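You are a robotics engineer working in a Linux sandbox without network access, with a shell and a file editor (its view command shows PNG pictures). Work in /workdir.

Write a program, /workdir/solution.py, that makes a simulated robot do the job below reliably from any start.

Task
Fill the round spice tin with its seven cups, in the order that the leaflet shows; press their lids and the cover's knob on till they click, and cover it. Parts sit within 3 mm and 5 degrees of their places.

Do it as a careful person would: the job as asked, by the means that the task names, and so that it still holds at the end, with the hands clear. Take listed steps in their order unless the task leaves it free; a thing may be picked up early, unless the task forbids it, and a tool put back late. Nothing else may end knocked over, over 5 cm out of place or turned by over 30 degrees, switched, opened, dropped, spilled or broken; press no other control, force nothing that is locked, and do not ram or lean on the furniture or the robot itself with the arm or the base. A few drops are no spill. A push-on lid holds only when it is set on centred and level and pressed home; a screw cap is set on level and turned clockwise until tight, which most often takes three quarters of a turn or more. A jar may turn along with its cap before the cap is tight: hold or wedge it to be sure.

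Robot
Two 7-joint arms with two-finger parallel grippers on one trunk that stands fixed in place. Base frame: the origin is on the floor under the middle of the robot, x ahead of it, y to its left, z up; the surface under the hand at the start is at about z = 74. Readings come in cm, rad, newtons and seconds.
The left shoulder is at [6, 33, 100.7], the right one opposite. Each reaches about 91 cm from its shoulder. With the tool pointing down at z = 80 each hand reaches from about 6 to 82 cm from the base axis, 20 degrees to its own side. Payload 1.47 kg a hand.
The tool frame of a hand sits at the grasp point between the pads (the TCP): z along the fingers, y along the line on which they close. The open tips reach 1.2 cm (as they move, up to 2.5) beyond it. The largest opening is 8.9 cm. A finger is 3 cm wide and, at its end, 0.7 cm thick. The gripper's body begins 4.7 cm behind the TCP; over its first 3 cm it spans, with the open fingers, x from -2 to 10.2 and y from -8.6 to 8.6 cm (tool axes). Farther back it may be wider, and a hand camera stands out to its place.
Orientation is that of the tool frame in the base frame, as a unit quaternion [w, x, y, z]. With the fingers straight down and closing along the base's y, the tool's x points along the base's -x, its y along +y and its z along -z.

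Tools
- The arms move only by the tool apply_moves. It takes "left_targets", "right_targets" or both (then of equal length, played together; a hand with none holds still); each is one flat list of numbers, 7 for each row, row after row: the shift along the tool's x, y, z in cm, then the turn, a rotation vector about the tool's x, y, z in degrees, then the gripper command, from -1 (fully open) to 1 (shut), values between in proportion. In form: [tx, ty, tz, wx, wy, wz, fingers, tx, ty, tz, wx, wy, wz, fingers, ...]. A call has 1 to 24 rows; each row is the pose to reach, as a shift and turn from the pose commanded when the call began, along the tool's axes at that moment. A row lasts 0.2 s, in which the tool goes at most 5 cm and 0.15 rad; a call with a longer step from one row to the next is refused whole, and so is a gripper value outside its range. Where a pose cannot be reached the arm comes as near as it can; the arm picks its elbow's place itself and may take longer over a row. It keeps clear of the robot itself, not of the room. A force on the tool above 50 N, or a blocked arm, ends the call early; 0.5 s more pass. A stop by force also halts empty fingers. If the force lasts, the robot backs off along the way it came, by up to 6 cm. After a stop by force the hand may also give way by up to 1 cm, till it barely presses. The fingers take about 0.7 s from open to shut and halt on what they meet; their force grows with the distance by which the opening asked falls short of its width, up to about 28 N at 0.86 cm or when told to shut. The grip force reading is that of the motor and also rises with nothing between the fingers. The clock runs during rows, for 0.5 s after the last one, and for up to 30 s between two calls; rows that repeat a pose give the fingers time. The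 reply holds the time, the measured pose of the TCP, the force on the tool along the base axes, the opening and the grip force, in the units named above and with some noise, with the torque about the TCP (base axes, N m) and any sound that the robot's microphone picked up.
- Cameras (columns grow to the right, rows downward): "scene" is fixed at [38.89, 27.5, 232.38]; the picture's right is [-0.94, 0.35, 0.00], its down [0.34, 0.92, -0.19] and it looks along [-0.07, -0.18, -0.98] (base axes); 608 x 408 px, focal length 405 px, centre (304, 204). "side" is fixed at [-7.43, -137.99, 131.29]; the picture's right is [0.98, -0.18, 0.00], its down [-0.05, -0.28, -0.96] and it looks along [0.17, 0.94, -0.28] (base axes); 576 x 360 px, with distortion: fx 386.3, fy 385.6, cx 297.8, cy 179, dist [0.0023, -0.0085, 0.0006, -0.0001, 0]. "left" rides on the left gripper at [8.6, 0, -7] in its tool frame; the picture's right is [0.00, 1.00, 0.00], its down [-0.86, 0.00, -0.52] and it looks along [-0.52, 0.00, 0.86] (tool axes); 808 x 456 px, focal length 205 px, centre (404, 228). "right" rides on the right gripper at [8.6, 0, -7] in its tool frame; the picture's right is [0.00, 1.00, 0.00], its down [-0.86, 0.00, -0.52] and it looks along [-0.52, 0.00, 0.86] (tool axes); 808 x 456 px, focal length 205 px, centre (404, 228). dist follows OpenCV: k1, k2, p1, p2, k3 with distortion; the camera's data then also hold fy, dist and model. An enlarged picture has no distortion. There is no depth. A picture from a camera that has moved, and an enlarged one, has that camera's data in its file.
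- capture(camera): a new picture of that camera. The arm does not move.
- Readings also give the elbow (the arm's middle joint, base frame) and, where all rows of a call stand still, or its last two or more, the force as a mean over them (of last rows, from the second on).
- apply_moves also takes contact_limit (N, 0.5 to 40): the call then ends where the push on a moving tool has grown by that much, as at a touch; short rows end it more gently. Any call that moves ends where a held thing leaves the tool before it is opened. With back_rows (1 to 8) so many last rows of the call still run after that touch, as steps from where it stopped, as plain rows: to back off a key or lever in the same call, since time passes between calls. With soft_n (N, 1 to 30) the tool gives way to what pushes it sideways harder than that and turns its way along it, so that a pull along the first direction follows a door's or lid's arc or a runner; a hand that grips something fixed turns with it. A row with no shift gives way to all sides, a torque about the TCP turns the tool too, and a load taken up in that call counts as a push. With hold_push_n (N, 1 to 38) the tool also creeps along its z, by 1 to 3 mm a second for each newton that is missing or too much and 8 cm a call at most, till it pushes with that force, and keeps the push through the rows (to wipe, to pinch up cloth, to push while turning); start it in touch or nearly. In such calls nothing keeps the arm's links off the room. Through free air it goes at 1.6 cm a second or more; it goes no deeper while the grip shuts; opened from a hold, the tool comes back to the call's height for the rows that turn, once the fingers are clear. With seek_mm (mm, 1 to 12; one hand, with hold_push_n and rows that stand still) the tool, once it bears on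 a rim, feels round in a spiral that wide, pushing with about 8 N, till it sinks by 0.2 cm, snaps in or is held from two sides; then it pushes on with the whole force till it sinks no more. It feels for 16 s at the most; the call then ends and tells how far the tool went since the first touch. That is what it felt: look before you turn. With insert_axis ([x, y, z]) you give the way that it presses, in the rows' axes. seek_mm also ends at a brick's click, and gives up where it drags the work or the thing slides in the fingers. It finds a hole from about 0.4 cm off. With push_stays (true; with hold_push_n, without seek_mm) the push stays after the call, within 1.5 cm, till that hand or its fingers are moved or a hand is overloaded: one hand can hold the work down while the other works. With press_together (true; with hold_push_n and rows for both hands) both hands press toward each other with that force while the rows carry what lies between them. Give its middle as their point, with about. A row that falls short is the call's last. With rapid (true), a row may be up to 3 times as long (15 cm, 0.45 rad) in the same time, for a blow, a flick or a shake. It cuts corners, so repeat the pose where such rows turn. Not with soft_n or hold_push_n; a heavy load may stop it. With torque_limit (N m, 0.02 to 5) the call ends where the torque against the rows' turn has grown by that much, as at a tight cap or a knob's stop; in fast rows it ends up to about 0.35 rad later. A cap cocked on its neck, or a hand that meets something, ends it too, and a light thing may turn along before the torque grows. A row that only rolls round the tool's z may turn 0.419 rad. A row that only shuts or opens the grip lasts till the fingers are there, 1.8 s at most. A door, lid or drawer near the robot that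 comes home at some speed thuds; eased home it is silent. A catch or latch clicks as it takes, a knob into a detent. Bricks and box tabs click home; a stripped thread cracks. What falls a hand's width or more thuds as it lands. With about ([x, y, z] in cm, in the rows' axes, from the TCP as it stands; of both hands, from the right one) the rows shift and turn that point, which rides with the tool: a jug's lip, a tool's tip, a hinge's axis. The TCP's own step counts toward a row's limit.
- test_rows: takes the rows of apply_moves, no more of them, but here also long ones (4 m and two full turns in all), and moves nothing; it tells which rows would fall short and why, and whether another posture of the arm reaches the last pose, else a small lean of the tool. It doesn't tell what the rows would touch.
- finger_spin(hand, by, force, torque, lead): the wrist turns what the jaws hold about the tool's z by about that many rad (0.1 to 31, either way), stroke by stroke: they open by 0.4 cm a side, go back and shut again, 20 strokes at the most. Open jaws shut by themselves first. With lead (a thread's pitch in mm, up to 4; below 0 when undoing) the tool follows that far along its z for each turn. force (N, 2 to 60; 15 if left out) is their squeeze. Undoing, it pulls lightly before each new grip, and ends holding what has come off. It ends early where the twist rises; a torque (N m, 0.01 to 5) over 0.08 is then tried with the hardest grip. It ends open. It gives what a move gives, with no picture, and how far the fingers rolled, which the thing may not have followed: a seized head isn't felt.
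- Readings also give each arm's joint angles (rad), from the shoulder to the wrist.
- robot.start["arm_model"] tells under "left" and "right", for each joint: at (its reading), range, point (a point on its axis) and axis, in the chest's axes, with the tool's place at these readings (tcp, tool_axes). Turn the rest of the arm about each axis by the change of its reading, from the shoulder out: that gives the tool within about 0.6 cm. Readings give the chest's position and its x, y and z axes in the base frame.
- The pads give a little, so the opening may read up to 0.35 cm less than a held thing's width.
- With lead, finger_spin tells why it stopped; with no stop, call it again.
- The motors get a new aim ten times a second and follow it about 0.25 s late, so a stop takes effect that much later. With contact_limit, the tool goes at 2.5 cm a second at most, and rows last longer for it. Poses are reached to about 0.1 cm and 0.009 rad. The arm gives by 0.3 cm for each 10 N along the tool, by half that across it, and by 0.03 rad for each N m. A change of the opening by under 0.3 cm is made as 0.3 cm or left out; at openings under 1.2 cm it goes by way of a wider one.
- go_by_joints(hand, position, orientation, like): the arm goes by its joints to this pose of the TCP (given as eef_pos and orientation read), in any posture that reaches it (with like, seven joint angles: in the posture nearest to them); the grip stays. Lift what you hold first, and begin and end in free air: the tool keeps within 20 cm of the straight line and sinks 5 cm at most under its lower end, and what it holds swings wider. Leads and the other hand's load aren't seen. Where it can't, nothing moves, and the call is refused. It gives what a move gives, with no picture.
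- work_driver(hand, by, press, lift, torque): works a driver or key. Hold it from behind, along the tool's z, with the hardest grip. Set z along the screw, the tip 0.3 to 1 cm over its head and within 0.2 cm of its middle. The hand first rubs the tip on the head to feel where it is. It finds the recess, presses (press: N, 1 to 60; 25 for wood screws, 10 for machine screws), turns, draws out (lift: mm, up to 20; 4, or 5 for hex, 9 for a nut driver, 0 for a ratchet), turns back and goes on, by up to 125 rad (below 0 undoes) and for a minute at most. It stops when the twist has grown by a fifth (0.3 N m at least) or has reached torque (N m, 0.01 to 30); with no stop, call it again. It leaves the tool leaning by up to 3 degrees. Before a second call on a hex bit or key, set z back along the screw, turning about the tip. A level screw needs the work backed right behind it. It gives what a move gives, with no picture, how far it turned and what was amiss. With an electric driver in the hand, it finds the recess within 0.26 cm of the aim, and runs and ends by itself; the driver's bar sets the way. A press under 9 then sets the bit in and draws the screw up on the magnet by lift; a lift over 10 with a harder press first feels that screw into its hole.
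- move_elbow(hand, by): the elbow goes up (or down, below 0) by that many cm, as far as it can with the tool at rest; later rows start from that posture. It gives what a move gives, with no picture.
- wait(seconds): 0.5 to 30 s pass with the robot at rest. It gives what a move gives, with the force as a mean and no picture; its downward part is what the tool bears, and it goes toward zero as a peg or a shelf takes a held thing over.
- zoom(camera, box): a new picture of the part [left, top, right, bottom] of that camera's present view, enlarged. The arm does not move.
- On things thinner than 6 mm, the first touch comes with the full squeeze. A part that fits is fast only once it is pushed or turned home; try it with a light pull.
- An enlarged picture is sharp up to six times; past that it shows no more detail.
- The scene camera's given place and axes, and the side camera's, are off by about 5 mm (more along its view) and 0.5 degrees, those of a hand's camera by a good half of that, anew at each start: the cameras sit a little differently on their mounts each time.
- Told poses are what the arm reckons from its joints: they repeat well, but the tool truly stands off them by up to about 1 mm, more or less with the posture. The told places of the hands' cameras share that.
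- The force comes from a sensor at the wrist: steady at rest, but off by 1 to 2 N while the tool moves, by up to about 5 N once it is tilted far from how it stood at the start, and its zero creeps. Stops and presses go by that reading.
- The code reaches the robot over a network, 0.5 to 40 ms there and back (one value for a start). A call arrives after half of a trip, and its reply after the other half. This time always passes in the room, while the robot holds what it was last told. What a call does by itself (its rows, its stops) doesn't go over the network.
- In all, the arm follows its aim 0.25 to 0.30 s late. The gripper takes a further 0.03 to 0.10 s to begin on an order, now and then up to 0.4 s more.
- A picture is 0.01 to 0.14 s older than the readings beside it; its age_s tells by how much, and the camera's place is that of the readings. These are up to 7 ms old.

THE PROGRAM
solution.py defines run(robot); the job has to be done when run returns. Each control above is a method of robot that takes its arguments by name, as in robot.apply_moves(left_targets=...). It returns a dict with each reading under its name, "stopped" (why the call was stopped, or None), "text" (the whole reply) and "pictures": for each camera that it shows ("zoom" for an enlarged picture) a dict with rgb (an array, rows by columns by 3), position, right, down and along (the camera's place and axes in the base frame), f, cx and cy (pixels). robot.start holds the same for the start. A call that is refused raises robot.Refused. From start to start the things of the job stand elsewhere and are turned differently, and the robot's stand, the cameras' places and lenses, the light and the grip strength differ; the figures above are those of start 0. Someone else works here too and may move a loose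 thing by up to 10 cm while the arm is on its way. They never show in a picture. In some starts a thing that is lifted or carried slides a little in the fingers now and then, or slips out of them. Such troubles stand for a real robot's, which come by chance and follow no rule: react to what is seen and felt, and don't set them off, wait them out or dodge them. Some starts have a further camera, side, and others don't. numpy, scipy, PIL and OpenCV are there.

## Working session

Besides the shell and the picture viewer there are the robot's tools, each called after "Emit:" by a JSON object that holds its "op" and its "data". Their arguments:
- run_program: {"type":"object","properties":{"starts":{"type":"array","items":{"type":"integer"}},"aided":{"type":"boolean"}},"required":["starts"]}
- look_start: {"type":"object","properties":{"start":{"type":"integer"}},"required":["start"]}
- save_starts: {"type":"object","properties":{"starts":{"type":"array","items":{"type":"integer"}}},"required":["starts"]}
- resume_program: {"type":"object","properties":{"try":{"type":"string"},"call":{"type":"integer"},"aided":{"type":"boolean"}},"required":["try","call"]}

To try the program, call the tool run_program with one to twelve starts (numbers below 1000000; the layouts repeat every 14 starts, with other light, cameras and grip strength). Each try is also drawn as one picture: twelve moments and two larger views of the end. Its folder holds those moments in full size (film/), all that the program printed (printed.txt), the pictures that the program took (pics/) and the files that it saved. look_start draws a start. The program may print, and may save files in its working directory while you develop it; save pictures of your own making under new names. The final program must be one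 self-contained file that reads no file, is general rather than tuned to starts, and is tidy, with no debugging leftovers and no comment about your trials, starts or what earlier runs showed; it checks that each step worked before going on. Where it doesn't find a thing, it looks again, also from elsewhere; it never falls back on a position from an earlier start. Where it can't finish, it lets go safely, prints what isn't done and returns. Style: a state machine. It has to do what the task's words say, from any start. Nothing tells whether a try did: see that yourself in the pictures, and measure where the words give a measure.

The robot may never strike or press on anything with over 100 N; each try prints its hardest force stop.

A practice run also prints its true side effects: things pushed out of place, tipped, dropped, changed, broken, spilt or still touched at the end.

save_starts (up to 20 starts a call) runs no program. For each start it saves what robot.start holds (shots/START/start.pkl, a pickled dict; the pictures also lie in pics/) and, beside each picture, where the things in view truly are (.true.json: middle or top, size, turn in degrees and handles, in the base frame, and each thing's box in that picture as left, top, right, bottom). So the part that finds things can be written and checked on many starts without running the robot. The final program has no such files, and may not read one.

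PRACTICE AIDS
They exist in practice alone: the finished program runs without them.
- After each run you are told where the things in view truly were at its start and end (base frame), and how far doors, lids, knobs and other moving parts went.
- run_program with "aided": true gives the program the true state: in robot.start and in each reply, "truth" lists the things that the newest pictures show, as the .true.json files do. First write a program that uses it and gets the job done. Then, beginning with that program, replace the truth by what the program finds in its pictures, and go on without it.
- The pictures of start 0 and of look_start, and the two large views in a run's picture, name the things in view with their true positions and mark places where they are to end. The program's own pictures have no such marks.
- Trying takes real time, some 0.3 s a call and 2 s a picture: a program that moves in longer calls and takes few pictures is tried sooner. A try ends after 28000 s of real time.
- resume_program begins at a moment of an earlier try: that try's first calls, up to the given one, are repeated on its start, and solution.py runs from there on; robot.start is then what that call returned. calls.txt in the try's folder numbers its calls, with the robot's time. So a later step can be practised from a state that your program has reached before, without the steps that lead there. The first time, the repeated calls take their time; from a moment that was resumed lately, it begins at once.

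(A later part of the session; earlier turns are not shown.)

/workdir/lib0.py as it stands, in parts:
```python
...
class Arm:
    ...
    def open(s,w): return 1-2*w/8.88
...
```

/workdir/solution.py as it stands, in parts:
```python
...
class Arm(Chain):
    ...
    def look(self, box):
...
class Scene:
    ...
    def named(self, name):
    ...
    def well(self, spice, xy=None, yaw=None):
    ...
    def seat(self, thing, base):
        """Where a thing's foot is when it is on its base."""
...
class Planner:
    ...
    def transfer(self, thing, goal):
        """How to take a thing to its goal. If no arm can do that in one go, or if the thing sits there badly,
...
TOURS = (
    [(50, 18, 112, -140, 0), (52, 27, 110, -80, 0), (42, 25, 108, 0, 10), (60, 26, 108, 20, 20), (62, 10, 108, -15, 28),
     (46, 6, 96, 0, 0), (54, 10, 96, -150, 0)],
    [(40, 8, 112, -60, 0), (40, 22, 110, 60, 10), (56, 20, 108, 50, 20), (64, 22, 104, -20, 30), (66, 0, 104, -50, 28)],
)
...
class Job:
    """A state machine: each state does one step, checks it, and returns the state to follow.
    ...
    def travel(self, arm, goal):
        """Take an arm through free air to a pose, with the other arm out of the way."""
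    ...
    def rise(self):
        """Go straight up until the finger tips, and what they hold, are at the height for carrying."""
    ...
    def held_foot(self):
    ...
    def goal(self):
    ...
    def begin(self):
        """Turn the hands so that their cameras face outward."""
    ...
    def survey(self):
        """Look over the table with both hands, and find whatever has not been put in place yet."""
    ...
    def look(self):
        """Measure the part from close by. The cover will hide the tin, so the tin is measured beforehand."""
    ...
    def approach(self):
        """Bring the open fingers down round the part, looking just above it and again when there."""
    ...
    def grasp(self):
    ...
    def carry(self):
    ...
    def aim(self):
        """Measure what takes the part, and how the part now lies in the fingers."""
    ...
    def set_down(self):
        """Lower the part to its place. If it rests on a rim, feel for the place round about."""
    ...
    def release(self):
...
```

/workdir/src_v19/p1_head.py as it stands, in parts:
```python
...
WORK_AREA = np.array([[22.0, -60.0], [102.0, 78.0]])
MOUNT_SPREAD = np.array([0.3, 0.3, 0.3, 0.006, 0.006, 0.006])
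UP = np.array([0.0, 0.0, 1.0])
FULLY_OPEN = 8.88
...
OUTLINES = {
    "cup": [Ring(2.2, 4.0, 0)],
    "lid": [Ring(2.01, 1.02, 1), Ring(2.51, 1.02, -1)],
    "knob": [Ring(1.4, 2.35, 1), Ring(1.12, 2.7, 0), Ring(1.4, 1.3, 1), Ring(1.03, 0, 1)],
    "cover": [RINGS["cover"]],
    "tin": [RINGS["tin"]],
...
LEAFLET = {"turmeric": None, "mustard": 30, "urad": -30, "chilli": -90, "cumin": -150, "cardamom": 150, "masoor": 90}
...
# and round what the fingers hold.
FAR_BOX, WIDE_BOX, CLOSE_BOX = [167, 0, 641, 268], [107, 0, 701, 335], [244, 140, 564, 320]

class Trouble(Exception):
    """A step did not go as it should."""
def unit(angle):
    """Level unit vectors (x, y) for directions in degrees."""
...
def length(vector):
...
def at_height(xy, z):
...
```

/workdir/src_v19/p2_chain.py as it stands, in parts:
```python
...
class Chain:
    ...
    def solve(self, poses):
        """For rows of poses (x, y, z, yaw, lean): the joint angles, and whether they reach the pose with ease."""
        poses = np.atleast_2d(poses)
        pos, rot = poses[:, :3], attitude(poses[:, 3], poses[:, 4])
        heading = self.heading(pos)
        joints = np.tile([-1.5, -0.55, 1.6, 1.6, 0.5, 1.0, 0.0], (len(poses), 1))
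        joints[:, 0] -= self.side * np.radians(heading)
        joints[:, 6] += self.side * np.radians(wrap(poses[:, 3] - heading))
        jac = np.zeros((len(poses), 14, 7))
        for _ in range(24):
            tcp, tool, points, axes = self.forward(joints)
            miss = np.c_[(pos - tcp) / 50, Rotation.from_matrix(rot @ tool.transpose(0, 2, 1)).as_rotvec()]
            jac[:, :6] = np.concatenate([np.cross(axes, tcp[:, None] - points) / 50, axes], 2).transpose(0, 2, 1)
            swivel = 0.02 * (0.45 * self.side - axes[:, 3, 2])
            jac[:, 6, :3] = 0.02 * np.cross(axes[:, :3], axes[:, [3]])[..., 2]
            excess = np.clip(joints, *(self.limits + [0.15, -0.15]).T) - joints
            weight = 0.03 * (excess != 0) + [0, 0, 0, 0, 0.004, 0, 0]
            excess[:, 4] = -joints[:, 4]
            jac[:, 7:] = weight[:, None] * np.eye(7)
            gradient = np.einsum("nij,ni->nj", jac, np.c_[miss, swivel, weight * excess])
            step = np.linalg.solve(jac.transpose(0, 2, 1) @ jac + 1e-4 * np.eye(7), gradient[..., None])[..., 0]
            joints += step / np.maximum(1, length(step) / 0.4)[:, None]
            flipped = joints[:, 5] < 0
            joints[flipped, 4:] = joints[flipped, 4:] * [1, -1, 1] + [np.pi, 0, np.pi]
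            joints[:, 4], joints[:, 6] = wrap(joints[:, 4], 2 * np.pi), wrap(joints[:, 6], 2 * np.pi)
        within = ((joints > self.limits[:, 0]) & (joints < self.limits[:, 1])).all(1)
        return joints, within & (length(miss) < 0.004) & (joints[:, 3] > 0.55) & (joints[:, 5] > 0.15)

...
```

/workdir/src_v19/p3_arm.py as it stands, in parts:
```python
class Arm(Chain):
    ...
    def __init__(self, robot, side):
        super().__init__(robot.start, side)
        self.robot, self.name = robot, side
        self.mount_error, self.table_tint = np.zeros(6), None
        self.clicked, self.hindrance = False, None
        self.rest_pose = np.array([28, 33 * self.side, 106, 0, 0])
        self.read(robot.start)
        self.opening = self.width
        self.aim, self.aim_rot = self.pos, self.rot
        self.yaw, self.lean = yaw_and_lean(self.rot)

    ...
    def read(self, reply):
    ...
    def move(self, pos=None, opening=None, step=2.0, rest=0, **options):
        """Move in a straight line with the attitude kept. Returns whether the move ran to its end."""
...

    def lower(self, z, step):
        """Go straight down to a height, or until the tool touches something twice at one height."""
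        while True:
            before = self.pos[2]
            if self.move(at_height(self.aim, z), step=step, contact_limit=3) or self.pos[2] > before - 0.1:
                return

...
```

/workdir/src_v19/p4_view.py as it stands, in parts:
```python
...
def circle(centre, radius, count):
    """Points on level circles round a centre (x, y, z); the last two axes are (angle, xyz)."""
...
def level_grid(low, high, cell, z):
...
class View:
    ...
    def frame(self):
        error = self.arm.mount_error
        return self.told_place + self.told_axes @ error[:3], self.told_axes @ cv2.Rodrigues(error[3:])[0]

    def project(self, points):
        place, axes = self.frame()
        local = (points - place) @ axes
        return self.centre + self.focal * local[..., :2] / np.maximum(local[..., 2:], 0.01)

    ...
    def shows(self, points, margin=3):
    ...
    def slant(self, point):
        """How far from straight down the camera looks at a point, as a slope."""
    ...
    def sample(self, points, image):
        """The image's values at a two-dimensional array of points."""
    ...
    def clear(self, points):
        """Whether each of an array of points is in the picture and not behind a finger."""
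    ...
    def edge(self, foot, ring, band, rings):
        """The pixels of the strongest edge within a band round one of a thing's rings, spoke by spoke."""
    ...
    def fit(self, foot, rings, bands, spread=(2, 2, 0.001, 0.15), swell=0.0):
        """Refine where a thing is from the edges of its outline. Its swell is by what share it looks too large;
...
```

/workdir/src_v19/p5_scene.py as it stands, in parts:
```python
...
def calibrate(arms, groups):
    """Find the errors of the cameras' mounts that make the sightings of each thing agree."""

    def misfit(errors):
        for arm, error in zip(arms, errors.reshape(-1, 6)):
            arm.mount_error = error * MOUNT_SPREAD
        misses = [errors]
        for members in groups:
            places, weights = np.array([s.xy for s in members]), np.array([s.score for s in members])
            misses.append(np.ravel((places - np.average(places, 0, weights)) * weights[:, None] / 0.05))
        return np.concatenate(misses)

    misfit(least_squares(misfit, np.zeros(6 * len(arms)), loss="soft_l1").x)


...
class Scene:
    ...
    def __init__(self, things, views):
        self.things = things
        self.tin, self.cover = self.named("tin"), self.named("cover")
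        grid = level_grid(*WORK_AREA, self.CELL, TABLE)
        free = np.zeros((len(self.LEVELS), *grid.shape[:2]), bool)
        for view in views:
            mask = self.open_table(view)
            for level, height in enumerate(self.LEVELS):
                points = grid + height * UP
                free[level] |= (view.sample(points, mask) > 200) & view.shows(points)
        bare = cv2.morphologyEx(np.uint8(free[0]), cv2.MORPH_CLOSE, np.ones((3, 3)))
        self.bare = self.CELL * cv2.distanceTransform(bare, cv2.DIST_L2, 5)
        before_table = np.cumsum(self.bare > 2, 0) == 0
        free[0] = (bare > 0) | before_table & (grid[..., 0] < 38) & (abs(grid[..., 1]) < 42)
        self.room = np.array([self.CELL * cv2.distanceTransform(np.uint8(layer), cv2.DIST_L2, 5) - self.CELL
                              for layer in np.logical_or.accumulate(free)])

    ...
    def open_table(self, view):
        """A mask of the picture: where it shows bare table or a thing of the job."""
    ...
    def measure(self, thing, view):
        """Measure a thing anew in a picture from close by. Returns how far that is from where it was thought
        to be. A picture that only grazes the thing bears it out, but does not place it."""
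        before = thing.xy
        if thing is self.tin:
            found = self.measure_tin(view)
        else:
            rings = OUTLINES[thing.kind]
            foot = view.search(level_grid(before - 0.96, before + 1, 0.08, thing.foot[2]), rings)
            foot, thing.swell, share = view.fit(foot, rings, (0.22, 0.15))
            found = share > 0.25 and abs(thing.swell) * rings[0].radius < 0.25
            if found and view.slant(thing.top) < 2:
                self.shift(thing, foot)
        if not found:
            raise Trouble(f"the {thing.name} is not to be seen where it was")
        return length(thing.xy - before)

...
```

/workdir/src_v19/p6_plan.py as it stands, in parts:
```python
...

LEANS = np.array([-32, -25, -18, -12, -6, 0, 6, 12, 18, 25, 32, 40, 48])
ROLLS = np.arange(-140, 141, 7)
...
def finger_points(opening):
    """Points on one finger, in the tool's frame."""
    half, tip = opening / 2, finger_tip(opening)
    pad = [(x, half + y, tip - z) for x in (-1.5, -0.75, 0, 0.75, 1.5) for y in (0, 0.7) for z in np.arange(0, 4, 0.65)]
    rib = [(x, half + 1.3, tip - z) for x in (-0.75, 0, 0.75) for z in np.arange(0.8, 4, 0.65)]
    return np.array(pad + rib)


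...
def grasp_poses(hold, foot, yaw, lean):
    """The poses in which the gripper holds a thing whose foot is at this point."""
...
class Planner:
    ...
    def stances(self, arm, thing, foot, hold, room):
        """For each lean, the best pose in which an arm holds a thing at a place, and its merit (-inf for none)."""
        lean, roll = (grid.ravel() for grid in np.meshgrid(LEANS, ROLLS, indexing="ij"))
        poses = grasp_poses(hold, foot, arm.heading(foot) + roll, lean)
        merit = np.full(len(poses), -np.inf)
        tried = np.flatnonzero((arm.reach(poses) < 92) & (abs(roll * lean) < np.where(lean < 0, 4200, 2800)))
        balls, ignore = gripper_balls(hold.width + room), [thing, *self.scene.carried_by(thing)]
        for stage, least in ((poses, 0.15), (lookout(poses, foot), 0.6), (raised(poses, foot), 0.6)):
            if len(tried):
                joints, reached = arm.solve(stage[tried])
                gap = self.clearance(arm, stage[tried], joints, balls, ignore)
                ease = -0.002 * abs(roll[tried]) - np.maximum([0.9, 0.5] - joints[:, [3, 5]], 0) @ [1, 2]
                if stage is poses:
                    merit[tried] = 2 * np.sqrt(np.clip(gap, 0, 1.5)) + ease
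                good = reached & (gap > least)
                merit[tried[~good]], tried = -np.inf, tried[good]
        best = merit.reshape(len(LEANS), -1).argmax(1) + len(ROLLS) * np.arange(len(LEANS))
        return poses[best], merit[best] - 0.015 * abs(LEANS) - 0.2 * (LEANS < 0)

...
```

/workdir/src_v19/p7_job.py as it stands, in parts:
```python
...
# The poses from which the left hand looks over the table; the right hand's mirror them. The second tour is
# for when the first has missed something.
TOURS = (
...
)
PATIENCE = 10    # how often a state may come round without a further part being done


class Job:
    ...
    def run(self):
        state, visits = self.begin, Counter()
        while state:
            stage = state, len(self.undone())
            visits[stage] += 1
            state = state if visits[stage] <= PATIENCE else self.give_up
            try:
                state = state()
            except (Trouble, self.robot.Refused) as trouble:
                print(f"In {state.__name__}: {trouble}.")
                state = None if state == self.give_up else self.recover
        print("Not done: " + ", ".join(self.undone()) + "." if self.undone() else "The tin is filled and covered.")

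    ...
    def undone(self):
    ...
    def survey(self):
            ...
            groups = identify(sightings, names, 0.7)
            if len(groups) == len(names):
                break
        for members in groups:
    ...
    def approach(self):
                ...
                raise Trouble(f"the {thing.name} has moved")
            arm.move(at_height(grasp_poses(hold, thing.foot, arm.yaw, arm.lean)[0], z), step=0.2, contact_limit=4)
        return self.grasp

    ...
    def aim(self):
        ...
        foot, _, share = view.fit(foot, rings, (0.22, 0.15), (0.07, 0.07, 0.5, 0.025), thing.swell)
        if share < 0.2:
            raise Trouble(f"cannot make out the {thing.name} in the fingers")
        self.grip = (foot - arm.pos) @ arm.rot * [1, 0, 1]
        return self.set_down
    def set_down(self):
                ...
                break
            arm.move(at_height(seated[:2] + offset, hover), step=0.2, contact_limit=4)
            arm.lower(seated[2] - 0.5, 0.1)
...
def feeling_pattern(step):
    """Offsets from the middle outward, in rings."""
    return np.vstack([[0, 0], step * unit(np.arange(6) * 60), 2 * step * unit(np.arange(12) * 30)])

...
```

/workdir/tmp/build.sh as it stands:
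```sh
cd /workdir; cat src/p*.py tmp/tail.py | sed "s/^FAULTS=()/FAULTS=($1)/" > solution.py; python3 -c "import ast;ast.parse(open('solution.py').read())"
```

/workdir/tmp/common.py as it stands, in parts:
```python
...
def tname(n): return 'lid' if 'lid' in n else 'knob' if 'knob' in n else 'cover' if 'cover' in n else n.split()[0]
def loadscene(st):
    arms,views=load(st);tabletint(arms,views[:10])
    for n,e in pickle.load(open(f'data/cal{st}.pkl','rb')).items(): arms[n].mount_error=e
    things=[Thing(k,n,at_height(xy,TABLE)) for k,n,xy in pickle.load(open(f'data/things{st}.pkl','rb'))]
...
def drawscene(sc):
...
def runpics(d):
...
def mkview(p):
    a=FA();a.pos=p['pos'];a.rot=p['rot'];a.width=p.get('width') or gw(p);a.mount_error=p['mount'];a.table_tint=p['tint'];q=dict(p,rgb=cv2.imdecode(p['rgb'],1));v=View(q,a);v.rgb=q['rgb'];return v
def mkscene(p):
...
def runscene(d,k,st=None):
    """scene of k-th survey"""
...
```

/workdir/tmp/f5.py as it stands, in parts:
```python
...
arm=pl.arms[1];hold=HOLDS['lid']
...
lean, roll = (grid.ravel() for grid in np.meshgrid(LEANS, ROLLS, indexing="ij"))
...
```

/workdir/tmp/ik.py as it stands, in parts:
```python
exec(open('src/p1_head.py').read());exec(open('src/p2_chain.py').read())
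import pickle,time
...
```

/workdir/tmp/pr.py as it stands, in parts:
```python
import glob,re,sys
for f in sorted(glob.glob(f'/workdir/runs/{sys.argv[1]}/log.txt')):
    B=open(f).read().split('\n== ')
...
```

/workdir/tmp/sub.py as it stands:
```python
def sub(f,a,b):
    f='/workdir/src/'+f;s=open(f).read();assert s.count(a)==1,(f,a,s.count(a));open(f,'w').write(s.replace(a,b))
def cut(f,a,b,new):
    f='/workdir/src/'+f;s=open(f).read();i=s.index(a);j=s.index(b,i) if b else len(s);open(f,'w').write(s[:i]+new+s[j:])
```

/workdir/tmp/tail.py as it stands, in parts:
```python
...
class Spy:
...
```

```bash
cd /workdir; grep -h "fit approach lid\|fit aim lid" runs/020*/log.txt | sort -k5 -n | head -9 | cut -c1-60; cat > tmp/ed.py <<'EOF'
exec(open('/workdir/tmp/sub.py').read())
sub('p1_head.py','''MOUNT_SPREAD = np.array([0.3, 0.3, 0.3, 0.006, 0.006, 0.006])
''','''MOUNT_SPREAD = np.array([0.3, 0.3, 0.3, 0.006, 0.006, 0.006, 0.01])    # a camera's shift, turn and change of scale
''')
sub('p4_view.py','''        error = self.arm.mount_error
        return self.told_place + self.told_axes @ error[:3], self.told_axes @ cv2.Rodrigues(error[3:])[0]
''','''        """The camera's place, axes and focal length."""
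        shift, turn, scale = np.split(self.arm.mount_error, [3, 6])
        axes = self.told_axes @ cv2.Rodrigues(turn)[0]
        return self.told_place + self.told_axes @ shift, axes, self.focal * (1 + scale[0])
''')
sub('p4_view.py','''        place, axes = self.frame()
        local = (points - place) @ axes
        return self.centre + self.focal *''','''        place, axes, focal = self.frame()
        local = (points - place) @ axes
        return self.centre + focal *''')
sub('p4_view.py','''        place, axes = self.frame()
        rays = at_height((pixels - self.centre) / self.focal''','''        place, axes, focal = self.frame()
        rays = at_height((pixels - self.centre) / focal''')
sub('p3_arm.py','np.zeros(6), None','np.zeros_like(MOUNT_SPREAD), None')
sub('p5_scene.py','errors.reshape(-1, 6)','errors.reshape(len(arms), -1)')
sub('p5_scene.py','np.zeros(6 * len(arms))','np.zeros(len(MOUNT_SPREAD) * len(arms))')
sub('p3_arm.py','''    def lower(self''','''    def nudge(self, pos):
        """Make a small, careful move, reckoned from where the tool is measured to be."""
        self.aim = self.pos
        self.move(pos, step=0.2, contact_limit=4)

    def lower(self''')
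sub('p7_job.py','arm.move(at_height(grasp_poses(hold, thing.foot, arm.yaw, arm.lean)[0], z), step=0.2, contact_limit=4)','arm.nudge(at_height(grasp_poses(hold, thing.foot, arm.yaw, arm.lean)[0], z))')
sub('p7_job.py','arm.move(at_height(seated[:2] + offset, hover), step=0.2, contact_limit=4)','arm.nudge(at_height(seated[:2] + offset, hover))')
sub('p7_job.py','''np.vstack([[0, 0], step * unit(np.arange(6) * 60), 2 * step * unit(np.arange(12) * 30)])''','''np.vstack([[0, 0]] + [ring * step * unit(np.arange(0, 360, 60 / ring)) for ring in (1, 2, 3)])''')
sub('p5_scene.py','abs(thing.swell) * rings[0].radius < 0.25','abs(thing.swell) < 0.02 + 0.2 / rings[0].radius')
sub('p7_job.py','''        if share < 0.2:
            raise Trouble(f"cannot make out the {thing.name} in the fingers")
        self.grip =''','''        if share > 0.2:
            self.grip =''')
sub('p6_plan.py','32, 40, 48])','32, 40, 48, 55])')
sub('p2_chain.py','(joints[:, 3] > 0.55) & (joints[:, 5] > 0.15)','(joints[:, 3] > 0.4) & (joints[:, 5] > 0.08)')
cut('p6_plan.py','''                ease = -0.002''','''                good = reached''','''                if stage is poses:
                    merit[tried] = 2 * np.sqrt(np.clip(gap, 0, 1.5)) - 0.002 * abs(roll[tried])
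                merit[tried] -= np.maximum([0.9, 0.5] - joints[:, [3, 5]], 0) @ [0.5, 0.8]
''')
sub('p7_job.py','''        state, visits = self.begin, Counter()
        while state:
            stage = state, len(self.undone())
            visits[stage] += 1
            state = state if visits[stage] <= PATIENCE else self.give_up
''','''        state, visits = self.begin, []
        while state:
            visits.append((state, self.undone()))
            self.attempt = visits.count(visits[-1])
            state = state if self.attempt <= PATIENCE else self.give_up
''')
sub('p7_job.py','''in the tool's frame
''','''in the tool's frame
        self.attempt = 0    # how often the present state has come round since a part was last done
''')
sub('p7_job.py','PATIENCE = 10    # how often a state may come round without a further part being done\n','PATIENCE = 10\n')
sub('p7_job.py','if len(groups) == len(names):','if len(groups) == len(names) and self.attempt < 3:')
sub('p7_job.py','# for when the first has missed something.','# for when the first has missed something, or the job is stuck.')
cut('p5_scene.py','''        free = np.zeros((len(self.LEVELS)''','''        self.bare =''','''        shown, clear = np.zeros((2, len(self.LEVELS), *grid.shape[:2]))
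        for view in views:
            mask = self.open_table(view)
            for level, height in enumerate(self.LEVELS):
                points = grid + height * UP
                inside = view.shows(points)
                shown[level] += inside
                clear[level] += inside & (view.sample(points, mask) > 200)
        free = clear > 0
        bare = cv2.morphologyEx(np.uint8(clear[0] > 0.3 * shown[0]), cv2.MORPH_CLOSE, np.ones((3, 3)))
''')
EOF
python3 tmp/ed.py; python3 - <<'EOF'
s=open('/workdir/tmp/common.py').read()
s=s.replace("a.mount_error=p['mount']","a.mount_error=np.r_[p['mount'],0][:7]").replace("arms[n].mount_error=e","arms[n].mount_error=np.r_[e,0][:7]")
open('/workdir/tmp/common.py','w').write(s)
EOF
python3 tmp/f5.py | head -14; cat > tmp/f9.py <<'EOF'
exec(open('tmp/common.py').read())
ims=[cv2.resize(drawscene(runscene(f'020_start{s}',0)[0]),None,fx=.6,fy=.6,interpolation=cv2.INTER_AREA) for s in (200,202,204,207,210,211)]
cv2.imwrite('tmp/a.png',np.vstack([np.hstack(ims[:3]),np.hstack(ims[3:])]))
EOF
python3 tmp/f9.py
```

```text
   fit aim lid share 0.31 swell -0.014 slant 0.11 [61.49  3.
   fit approach lid share 0.32 swell 0.03 slant 0.22 [75.25 
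   fit aim lid share 0.35 swell 0.034 slant 0.1 [60.35 10.66
   fit aim lid share 0.36 swell 0.041 slant 0.22 [61.6  14.7
   fit aim lid share 0.43 swell 0.021 slant 0.1 [55.36  7.13
   fit aim lid share 0.47 swell 0.011 slant 0.34 [50.63 13.5
   fit approach lid share 0.47 swell 0.033 slant 0.22 [74.74
   fit aim lid share 0.51 swell 0.033 slant 0.22 [55.88 13.4
   fit approach lid share 0.61 swell 0.028 slant 0.1 [ 91.19
[ 92.17 -23.74  74.  ]
[-inf -inf -inf -inf -inf -inf -inf -inf -inf -inf -inf -inf 1.19 0.96]
[[ 40.    -7.     1.    -0.58   1.     7.9    1.     4.54]
 [ 48.   -28.     1.     4.41   1.     7.38   1.     7.33]
 [ 48.   -14.     1.     1.17   0.     5.7    1.     5.65]
 [ 48.     0.     1.    -3.3    1.     5.29   1.     4.22]
 [ 48.    14.     1.    -5.52   1.     4.93   1.     3.1 ]
 [ 55.   -28.     1.     2.54   1.     5.73   1.     6.76]
 [ 55.     0.     1.    -2.02   1.    -1.8    1.     3.71]
 [ 55.    14.     1.    -5.6    1.    -2.6    1.     2.86]]
[array([0.62, 0.76, 0.94, 1.03, 1.12, 1.41, 1.32, 1.23, 1.14, 0.99, 0.89, 0.77, 0.63, 0.35]), array([0.41, 0.54, -inf, -inf, -inf, -inf, -inf, -inf, 1.1 , 1.03, 0.91, 0.77, 0.65, 0.54])]
[[50.   5.  74. ]
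 [45.  10.  74. ]
 [57.5 -2.5 74. ]
```

View /workdir/tmp/a.png

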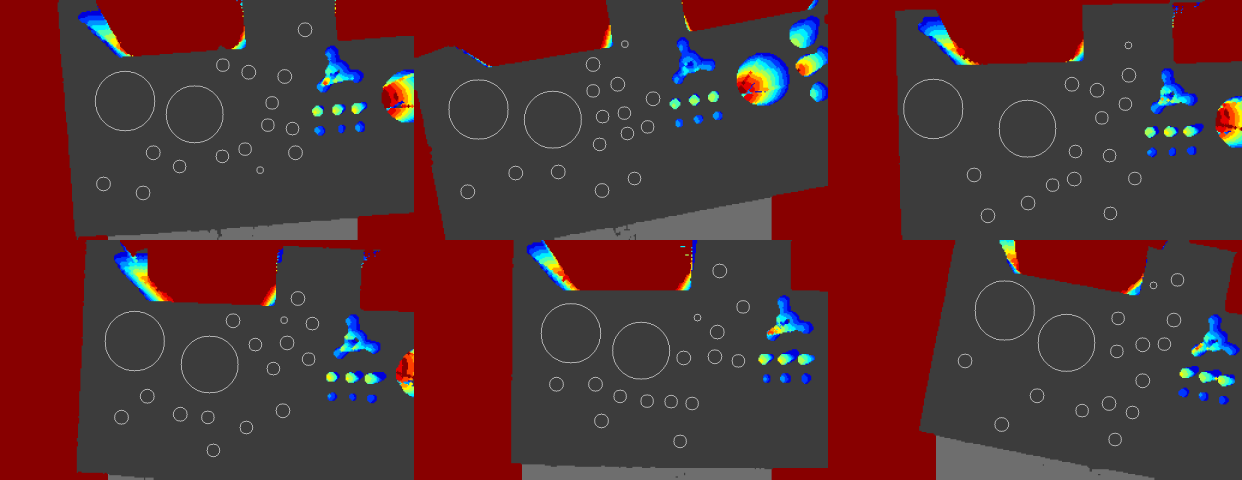

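```bash
cd /workdir; cat > tmp/g4.py <<'EOF'
exec(open('tmp/common.py').read())
import re
L=[]
for f in sorted(glob.glob(f'runs/{sys.argv[1]}/log.txt')):
    for m in re.finditer(r'(\d+) zoom.*\n\s+fit (%s) share ([\d.]+)'%sys.argv[2],open(f).read()): L.append((float(m[3]),f.split('/')[1],int(m[1])))
ims=[]
for sh,d,c in [x for x in sorted(L) if x[0]>=float(sys.argv[3])][:6]:
    p=next(p for p in runpics(d) if p['call']==c);v=mkview(p);k,n,f,*_=p['things'][p['thing']];rings=OUTLINES[k]
    if p['state']=='aim': f=p['pos']+p['rot']@p['grip']
    foot,sw,share=v.fit(f,rings,(.22,.15));im=v.rgb.copy();im[v.fingers>0,2]=160
    for r in rings:
        for q in v.project(circle(foot+r.height*UP,r.radius,24)): cv2.circle(im,tuple(np.int32(q)),2,(0,255,0),-1)
        for q in v.edge(foot,r,.15,rings): cv2.circle(im,tuple(np.int32(q)),2,(255,0,0),-1)
    print(d,c,p['state'],n,'lean',p['lean'],sh,round(share,2));ims.append(cv2.resize(im,(404,228),interpolation=cv2.INTER_AREA))
cv2.imwrite('tmp/a.png',np.vstack([np.hstack(ims[:3]),np.hstack(ims[3:])])[...,::-1])
EOF
python3 tmp/g4.py '020*' 'approach lid|aim lid' 0
```

```text
020_start210 697 aim lid lean 40.0 0.31 0.32
020_start207 335 approach lid lean 32.0 0.32 0.32
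020_start208 566 aim lid lean 40.0 0.35 0.32
020_start207 342 aim lid lean 32.0 0.36 0.36
020_start208 517 aim lid lean 40.0 0.43 0.47
020_start203 276 approach lid lean 32.0 0.47 0.61
```

View /workdir/tmp/a.png

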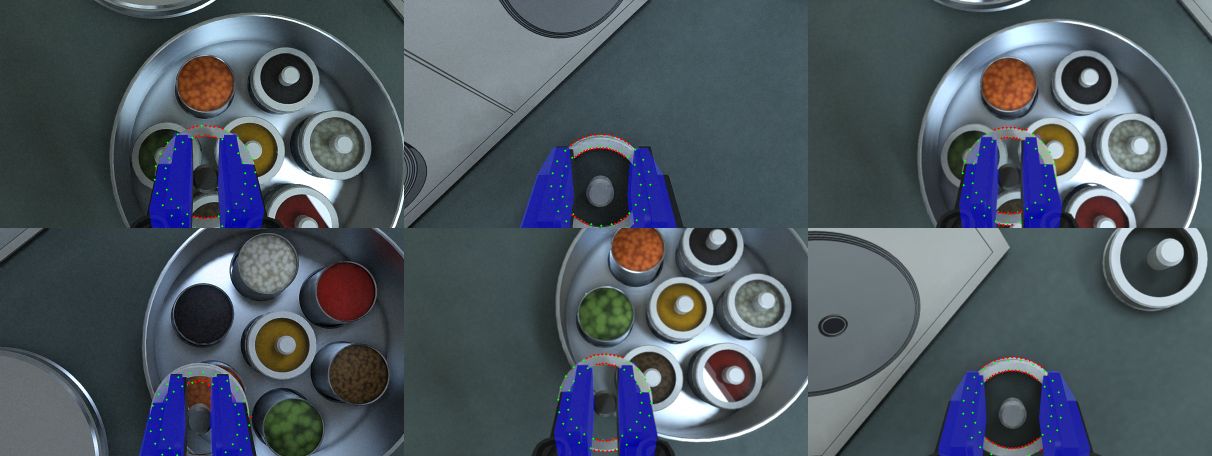

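```bash
cd /workdir; cat > tmp/ed.py <<'EOF'
exec(open('/workdir/tmp/sub.py').read())
sub('p1_head.py','[244, 140, 564, 320]','[244, 155, 564, 335]')
EOF
python3 tmp/ed.py; cat > tmp/drop.py <<'EOF'


def drop(job,share):
    """let the held thing go on the way to its goal"""
    arm=job.arm;d=at_height(job.goal()[:2]-job.held_foot()[:2],0);L=length(d);n=int(L*share/4.8)+1
    step=d*share/n;f=1-2*(arm.width+2.5)/FULLY_OPEN
    rows=np.array([[*(step*(i+1))@arm.aim_rot,0,0,0,1 if i<n-1 else f] for i in range(n+1)])
    r=job.robot.apply_moves(**{arm.name+'_targets':rows.ravel().tolist()});arm.read(r);arm.aim=arm.pos;arm.opening=arm.width
    return job.goal()[:2]-d[:2]*(1-share)
EOF
cat > tmp/expA.py <<'EOF'
def run(robot):
    spy=Spy(robot);job=Job(spy);spy.job=job;job.attempt=1;rng=np.random.default_rng(int(robot.start['left_eef_pos'][0]*100))
    job.begin();spy.state='survey';job.survey();sc=job.scene;spy.state='x';out=[]
    cups=[sc.named(s) for s in LEAFLET];lids=[t for t in job.things if t.kind=='lid']
    skip=set(rng.choice(7,3,replace=False))
    for i,(t,b) in enumerate([(c,sc.tin) for c in cups]+list(zip(lids,cups))+[(sc.named('knob'),sc.cover)]):
        try:
            job.thing,job.base=t,b
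            g=at_height(sc.well(b.name),77.85) if t.kind=='lid' else sc.seat(t,b)
            job.goal=lambda g=g:g
            job.plan=job.planner.transfer(t,g);job.arm=job.plan.arm
            job.look();job.approach();job.grasp()
            if i in skip and job.plan.spot is None:
                job.carry();job.aim();job.set_down();job.release();continue
            s=rng.uniform(.3,1);xy=drop(job,s);job.grip=None;t.foot=np.array([0,0,0.])
            print('drop',t.name,round(s,2),xy,'from tin',round(length(xy-sc.tin.xy),1))
        except Trouble as e:
            print(t.name,e)
            job.arm.move(opening=6,rest=3);job.grip=None;job.rise()
    spy.pics=[];spy.state='survey'
    for tour in TOURS:
        for arm in job.arms:
            job.arm=arm
            for pose in tour:
                job.travel(arm,np.array(pose)*[1,arm.side,1,arm.side,1])
                if arm.opening<8: arm.move(opening=FULLY_OPEN)
                arm.look(FAR_BOX)
    pickle.dump(spy.pics,open('pics.pkl','wb'))
EOF
cat src/p*.py tmp/tail.py tmp/drop.py tmp/expA.py | grep -v "print(s.n,'heard'" > solution.py
```

```text
(no output)
```

Emit:
{"op": "run_program", "data": {"starts": [1,2,7,10], "aided": true}}

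```text
start 1: the program ran to its end; ended at 549 s after 353 calls; force stops 0; side effects: none; picture: runs/021_start1/film.png
truly, at the start (base frame, cm): turmeric cup middle [45.0, -6.7, 76.0], turned 20.0 degrees; chilli powder cup middle [75.8, -18.5, 76.0], turned 72.0 degrees; urad dal cup middle [35.3, -17.8, 76.0], turned 17.0 degrees; mustard seed cup middle [64.9, -18.2, 76.0], turned 69.0 degrees; masoor dal cup middle [88.7, -38.5, 76.0], turned -166.0 degrees; cardamom cup middle [67.3, -34.1, 76.0], turned 154.0 degrees; cumin cup middle [44.5, -23.5, 76.0], turned 130.0 degrees; big steel cover middle [78.6, 19.2, 75.2], turned 74.0 degrees; window cup lid middle [50.1, 8.3, 75.0], turned 104.0 degrees; window cup lid middle [40.5, 20.3, 75.0], turned -2.0 degrees; window cup lid middle [61.6, 32.4, 75.0], turned 106.0 degrees; window cup lid middle [67.0, -26.9, 75.0], turned 81.0 degrees; window cup lid middle [47.4, -15.6, 75.0], turned 87.0 degrees; window cup lid middle [55.0, -26.9, 75.0], turned 113.0 degrees; window cup lid middle [75.2, -37.3, 75.0], turned -171.0 degrees; black cover knob middle [86.9, -30.4, 75.4], turned 68.0 degrees
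truly, at the end (base frame, cm): turmeric cup middle [36.6, -1.1, 76.3], turned 150.0 degrees; chilli powder cup middle [66.5, -7.6, 76.4], turned 105.0 degrees; urad dal cup middle [72.7, -5.2, 77.3], turned 166.0 degrees; mustard seed cup middle [66.8, -14.3, 76.0], turned 90.0 degrees; masoor dal cup middle [78.6, -12.8, 76.0], turned -174.0 degrees; cardamom cup middle [62.9, 2.8, 76.4], turned 117.0 degrees; cumin cup middle [37.1, -23.8, 76.0], turned 119.0 degrees; big steel cover middle [78.6, 19.2, 75.2], turned 74.0 degrees; window cup lid middle [50.2, 8.2, 75.0], turned 104.0 degrees; window cup lid middle [53.1, 9.4, 75.0], turned 117.0 degrees; window cup lid middle [74.5, 19.5, 76.3], turned -143.0 degrees; window cup lid middle [61.8, -2.4, 76.0], turned -48.0 degrees; window cup lid middle [52.6, -9.2, 75.0], turned 84.0 degrees; window cup lid middle [61.7, -17.6, 75.0], turned -117.0 degrees; window cup lid middle [72.9, -27.3, 75.0], turned 169.0 degrees; black cover knob middle [82.3, -3.7, 75.4], turned 68.0 degrees
drop turmeric 0.7 [60.64 -3.04] from tin 7.0
drop mustard 0.41 [ 68.36 -10.52] from tin 9.1
drop urad 0.9 [68.52 -6.72] from tin 5.4
cumin the cumin is not to be seen where it was
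drop masoor 0.56 [ 77.53 -14.26] from tin 16.3
drop lid 0.73 [60.13  4.53] from tin 9.5
drop lid 0.91 [72.31  3.67] from tin 6.9
lid something is in the way of the fingers at the lid
drop lid 0.95 [65.92 -8.35] from tin 7.2
drop lid 0.94 [62.06 -4.74] from tin 6.5
drop lid 0.41 [53.87 -8.14] from tin 15.3
drop lid 0.41 [ 72.56 -20.26] from tin 19.5
drop knob 0.6 [81.72 -0.81] from tin 14.1

start 2: the program ran to its end; ended at 550 s after 364 calls; force stops 0; side effects: none; picture: runs/021_start2/film.png
truly, at the start (base frame, cm): turmeric cup middle [45.0, -11.0, 76.0], turned 144.0 degrees; chilli powder cup middle [91.5, -15.7, 76.0], turned 138.0 degrees; urad dal cup middle [51.5, -28.6, 76.0], turned -176.0 degrees; mustard seed cup middle [42.3, 15.1, 76.0], turned -86.0 degrees; masoor dal cup middle [56.0, -19.0, 76.0], turned -145.0 degrees; cardamom cup middle [54.3, -10.8, 76.0], turned 84.0 degrees; cumin cup middle [35.0, -26.2, 76.0], turned 4.0 degrees; big steel cover middle [66.3, 28.9, 75.2], turned 92.0 degrees; window cup lid middle [33.9, 15.9, 75.0], turned 35.0 degrees; window cup lid middle [36.0, 36.4, 75.0], turned -145.0 degrees; window cup lid middle [47.2, 36.8, 75.0], turned 143.0 degrees; window cup lid middle [66.4, -18.6, 75.0], turned 60.0 degrees; window cup lid middle [69.8, -30.3, 75.0], turned 42.0 degrees; window cup lid middle [75.7, -14.6, 75.0], turned 105.0 degrees; window cup lid middle [44.1, -20.8, 75.0], turned -72.0 degrees; black cover knob middle [89.3, -29.8, 75.4], turned -98.0 degrees
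truly, at the end (base frame, cm): turmeric cup middle [47.3, -8.8, 76.0], turned 138.0 degrees; chilli powder cup middle [82.1, -14.2, 76.0], turned 161.0 degrees; urad dal cup middle [51.4, -28.5, 76.0], turned 165.0 degrees; mustard seed cup middle [53.6, 7.3, 77.4], turned 60.0 degrees; masoor dal cup middle [58.9, 9.9, 77.3], turned -103.0 degrees; cardamom cup middle [62.9, -10.4, 76.0], turned 86.0 degrees; cumin cup middle [53.7, 0.7, 76.4], turned 26.0 degrees; big steel cover middle [66.3, 28.9, 75.2], turned 92.0 degrees; window cup lid middle [43.9, 5.1, 75.0], turned 150.0 degrees; window cup lid middle [38.3, 31.8, 75.0], turned 169.0 degrees; window cup lid middle [51.5, 13.5, 75.0], turned 161.0 degrees; window cup lid middle [58.2, -1.5, 76.0], turned 67.0 degrees; window cup lid middle [52.9, -15.6, 75.0], turned 14.0 degrees; window cup lid middle [71.0, -6.0, 75.0], turned 106.0 degrees; window cup lid middle [49.3, -15.1, 75.0], turned -62.0 degrees; black cover knob middle [76.3, 15.0, 75.3], turned -160.0 degrees
drop turmeric 0.4 [50.74 -5.08] from tin 12.3
drop mustard 0.76 [59.27  8.86] from tin 5.0
urad the right arm was stopped in row 5 (right hand): the held thing left the tool
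drop chilli 0.36 [ 79.68 -10.87] from tin 25.2
cardamom the cardamom is not to be seen where it was
masoor the masoor does not go into its place
drop lid 0.88 [59.98  1.05] from tin 2.9
drop lid 0.48 [70.3  -4.34] from tin 13.8
drop lid 0.59 [56.07 -8.21] from tin 12.4
drop lid 0.68 [51.    3.43] from tin 8.1
drop lid 0.74 [52.06 10.17] from tin 9.5
drop lid 0.63 [59.75 -7.04] from tin 10.8
drop lid 0.37 [44.67 26.51] from tin 26.9
drop knob 0.51 [77.46 -0.17] from tin 18.8

start 7: the program ran to its end; ended at 618 s after 389 calls; force stops 0; side effects: none; picture: runs/021_start7/film.png
truly, at the start (base frame, cm): turmeric cup middle [43.2, -1.2, 76.0], turned -31.0 degrees; chilli powder cup middle [67.7, -22.5, 76.0], turned 91.0 degrees; urad dal cup middle [32.9, -0.6, 76.0], turned 14.0 degrees; mustard seed cup middle [49.6, 25.4, 76.0], turned -140.0 degrees; masoor dal cup middle [58.2, -22.0, 76.0], turned 81.0 degrees; cardamom cup middle [31.4, -13.4, 76.0], turned 9.0 degrees; cumin cup middle [48.3, -13.4, 76.0], turned 159.0 degrees; big steel cover middle [68.2, 33.1, 75.2], turned 89.0 degrees; window cup lid middle [37.2, 20.4, 75.0], turned -51.0 degrees; window cup lid middle [57.8, 48.3, 75.0], turned -71.0 degrees; window cup lid middle [45.7, 43.1, 75.0], turned 75.0 degrees; window cup lid middle [60.6, -13.8, 75.0], turned -26.0 degrees; window cup lid middle [45.0, -21.4, 75.0], turned -168.0 degrees; window cup lid middle [74.7, -5.1, 75.0], turned 97.0 degrees; window cup lid middle [73.9, -15.8, 75.0], turned -178.0 degrees; black cover knob middle [87.4, -18.2, 75.4], turned 153.0 degrees
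truly, at the end (base frame, cm): turmeric cup middle [60.0, 9.9, 76.4], turned -11.0 degrees; chilli powder cup middle [61.8, -6.4, 76.0], turned -67.0 degrees; urad dal cup middle [65.3, 6.5, 76.4], turned 27.0 degrees; mustard seed cup middle [65.4, 12.9, 76.4], turned -100.0 degrees; masoor dal cup middle [60.0, 15.9, 77.6], turned 137.0 degrees; cardamom cup middle [54.3, 12.5, 77.3], turned -14.0 degrees; cumin cup middle [49.8, -5.4, 76.0], turned 159.0 degrees; big steel cover middle [68.2, 33.1, 75.2], turned 89.0 degrees; window cup lid middle [43.6, 13.5, 75.0], turned 104.0 degrees; window cup lid middle [57.9, 34.6, 76.0], turned -78.0 degrees; window cup lid middle [50.5, 25.7, 75.0], turned 74.0 degrees; window cup lid middle [66.6, -1.6, 75.1], turned 53.0 degrees; window cup lid middle [59.6, 4.4, 76.3], turned 112.0 degrees; window cup lid middle [72.8, 1.6, 75.0], turned 48.0 degrees; window cup lid middle [70.7, -3.3, 75.6], turned -133.0 degrees; black cover knob middle [70.5, 5.3, 75.3], turned -39.0 degrees
drop chilli 0.93 [60.4   2.07] from tin 8.0
drop cumin 0.57 [51.79 -1.84] from tin 14.4
drop cardamom 0.88 [51.67  9.88] from tin 8.2
drop masoor 1.0 [59.83 16.17] from tin 6.1
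drop lid 0.86 [57.73  5.61] from tin 4.9
drop lid 0.69 [68.05  7.6 ] from tin 8.6
drop lid 0.56 [63.23 -1.97] from tin 12.5
drop lid 0.75 [63.44 -1.12] from tin 11.7
drop lid 0.43 [44.61 14.66] from tin 15.9
drop lid 0.63 [51.15 24.21] from tin 16.6
drop lid 0.51 [58.77 31.87] from tin 21.9
drop knob 0.83 [71.26 24.5 ] from tin 18.4

start 10: the program ran to its end; ended at 560 s after 358 calls; force stops 0; side effects: none; picture: runs/021_start10/film.png
truly, at the start (base frame, cm): turmeric cup middle [69.7, -7.2, 76.0], turned 59.0 degrees; chilli powder cup middle [78.2, 10.2, 76.0], turned 96.0 degrees; urad dal cup middle [37.8, -13.4, 76.0], turned -29.0 degrees; mustard seed cup middle [48.3, 13.5, 76.0], turned -30.0 degrees; masoor dal cup middle [80.9, -12.8, 76.0], turned -126.0 degrees; cardamom cup middle [66.5, 1.9, 76.0], turned 92.0 degrees; cumin cup middle [47.1, 5.0, 76.0], turned -14.0 degrees; big steel cover middle [74.2, 40.9, 75.2], turned 85.0 degrees; window cup lid middle [58.2, 56.2, 75.0], turned -147.0 degrees; window cup lid middle [57.9, 37.3, 75.0], turned 111.0 degrees; window cup lid middle [46.1, 41.7, 75.0], turned -24.0 degrees; window cup lid middle [51.3, -14.1, 75.0], turned -47.0 degrees; window cup lid middle [72.4, -15.8, 75.0], turned -162.0 degrees; window cup lid middle [73.7, 2.0, 75.0], turned 93.0 degrees; window cup lid middle [49.8, -4.8, 75.0], turned 29.0 degrees; black cover knob middle [57.2, 2.6, 75.4], turned 109.0 degrees
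truly, at the end (base frame, cm): turmeric cup middle [63.2, 18.0, 76.4], turned 77.0 degrees; chilli powder cup middle [62.7, 11.9, 76.4], turned 32.0 degrees; urad dal cup middle [68.3, 14.6, 76.4], turned -4.0 degrees; mustard seed cup middle [58.3, 17.2, 78.1], turned -35.0 degrees; masoor dal cup middle [77.8, -5.7, 76.3], turned -152.0 degrees; cardamom cup middle [63.5, 13.7, 80.7], turned -170.0 degrees; cumin cup middle [52.1, 13.3, 76.0], turned -15.0 degrees; big steel cover middle [74.2, 40.9, 75.2], turned 85.0 degrees; window cup lid middle [59.7, 30.0, 76.3], turned -120.0 degrees; window cup lid middle [59.0, 31.9, 75.1], turned -131.0 degrees; window cup lid middle [54.0, 26.9, 75.0], turned -38.0 degrees; window cup lid middle [55.0, -8.4, 75.0], turned 83.0 degrees; window cup lid middle [68.3, -7.1, 75.5], turned -160.0 degrees; window cup lid middle [68.5, 21.6, 77.1], turned 93.0 degrees; window cup lid middle [64.9, -3.2, 75.0], turned 113.0 degrees; black cover knob middle [64.5, 24.5, 75.7], turned -147.0 degrees
drop mustard 0.66 [61.69 18.33] from tin 1.5
drop cumin 0.77 [55.24 12.95] from tin 9.5
drop cardamom 0.62 [61.31 14.04] from tin 4.5
drop masoor 0.45 [73.22  3.8 ] from tin 17.4
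drop lid 0.69 [61.6  24.07] from tin 6.2
drop lid 0.93 [69.11 19.55] from tin 6.1
drop lid 0.89 [66.34 12.53] from tin 6.4
drop lid 0.42 [56.27 -3.05] from tin 22.3
drop lid 0.36 [67.11 -4.46] from tin 22.9
drop lid 0.84 [56.11 24.81] from tin 9.8
drop lid 0.8 [62.53 30.78] from tin 12.7
drop knob 0.71 [69.18 29.81] from tin 13.1
```

```bash
cd /workdir; cat > tmp/h1.py <<'EOF'
exec(open('tmp/common.py').read())
ims=[]
for s in (1,2,7,10):
    P=runpics(f'021_start{s}');V=[mkview(p) for p in P];tin=P[0]['things'][-1][2]
    v=min(V,key=lambda v:v.slant(tin)+9*(not v.shows(circle(tin,17,12)).all()))
    ims.append(v.sample(level_grid(tin[:2]-[22,27],tin[:2]+[17.95,26.95],.1,75.5),v.rgb)[::-1,::-1])
print(P[3]['truth'][:2])
cv2.imwrite('tmp/a.png',np.vstack([np.hstack(ims[:2]),np.hstack(ims[2:])])[...,::-1])
EOF
python3 tmp/h1.py
```

```text
[{'name': 'turmeric cup', 'centre': [63.2, 18.0, 76.4], 'size': [4.6, 4.6, 4.0], 'yaw': 77.0, 'tilt': 0, 'foot_top_z': [74.4, 78.4]}, {'name': 'chilli powder cup', 'centre': [62.7, 11.9, 76.4], 'size': [4.6, 4.6, 4.0], 'yaw': 32.0, 'tilt': 0, 'foot_top_z': [74.4, 78.4]}]
```

View /workdir/tmp/a.png

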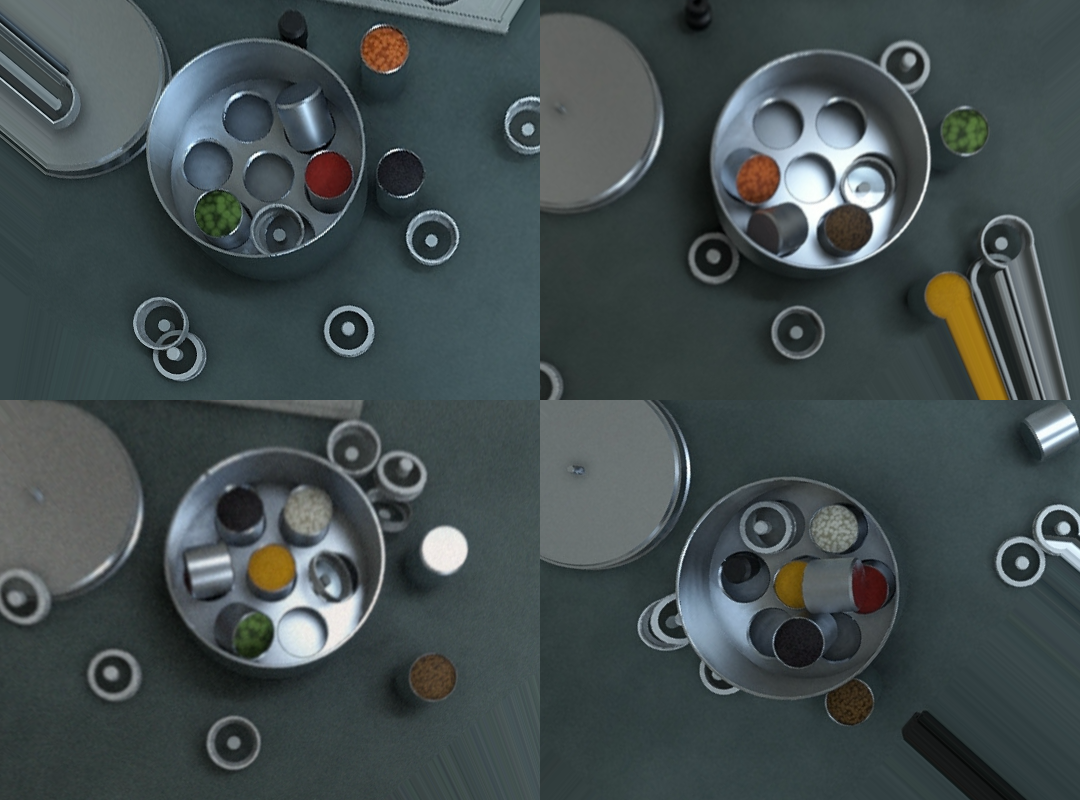

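```bash
cd /workdir; sh tmp/build.sh; sed -i 's/32, 40, 48, 55\])/32, 55])/' solution.py; grep -n "^LEANS\|^FAULTS\|CLOSE_BOX =" solution.py; python3 - <<'EOF'
exec(open('/workdir/tmp/common.py').read())
for s in (1,2,7,10):
    T={}
    for p in runpics(f'021_start{s}'):
        for t in p['truth'] or []:
            if any(k in t['name'] for k in('cup','knob')) and 'tilt' in t: T[tuple(t['centre'][:2])]=(tname(t['name'])[:3],t['tilt'])
    print(s,sorted(T.values()))
EOF
```

```text
92:FAR_BOX, WIDE_BOX, CLOSE_BOX = [167, 0, 641, 268], [107, 0, 701, 335], [244, 155, 564, 335]
739:LEANS = np.array([-32, -25, -18, -12, -6, 0, 6, 12, 18, 25, 32, 55])
1209:FAULTS=()
1 [('car', 0), ('chi', 0), ('cum', 0), ('kno', 0), ('lid', 0), ('lid', 0), ('lid', 180), ('lid', 180), ('lid', 180), ('lid', 180), ('lid', 180), ('mas', 0), ('mus', 0), ('tur', 90), ('ura', 146)]
2 [('car', 0), ('chi', 0), ('cum', 0), ('kno', 180), ('lid', 0), ('lid', 0), ('lid', 0), ('lid', 0), ('lid', 180), ('lid', 180), ('lid', 180), ('mas', 38), ('mus', 123), ('tur', 0), ('ura', 0)]
7 [('car', 44), ('chi', 180), ('cum', 0), ('kno', 78), ('lid', 0), ('lid', 14), ('lid', 24), ('lid', 143), ('lid', 153), ('lid', 180), ('lid', 180), ('mas', 83), ('mus', 0), ('tur', 0), ('ura', 0)]
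10 [('car', 91), ('chi', 0), ('cum', 0), ('kno', 0), ('lid', 0), ('lid', 0), ('lid', 0), ('lid', 11), ('lid', 35), ('lid', 152), ('lid', 180), ('mas', 90), ('mus', 0), ('tur', 0), ('ura', 0)]
```

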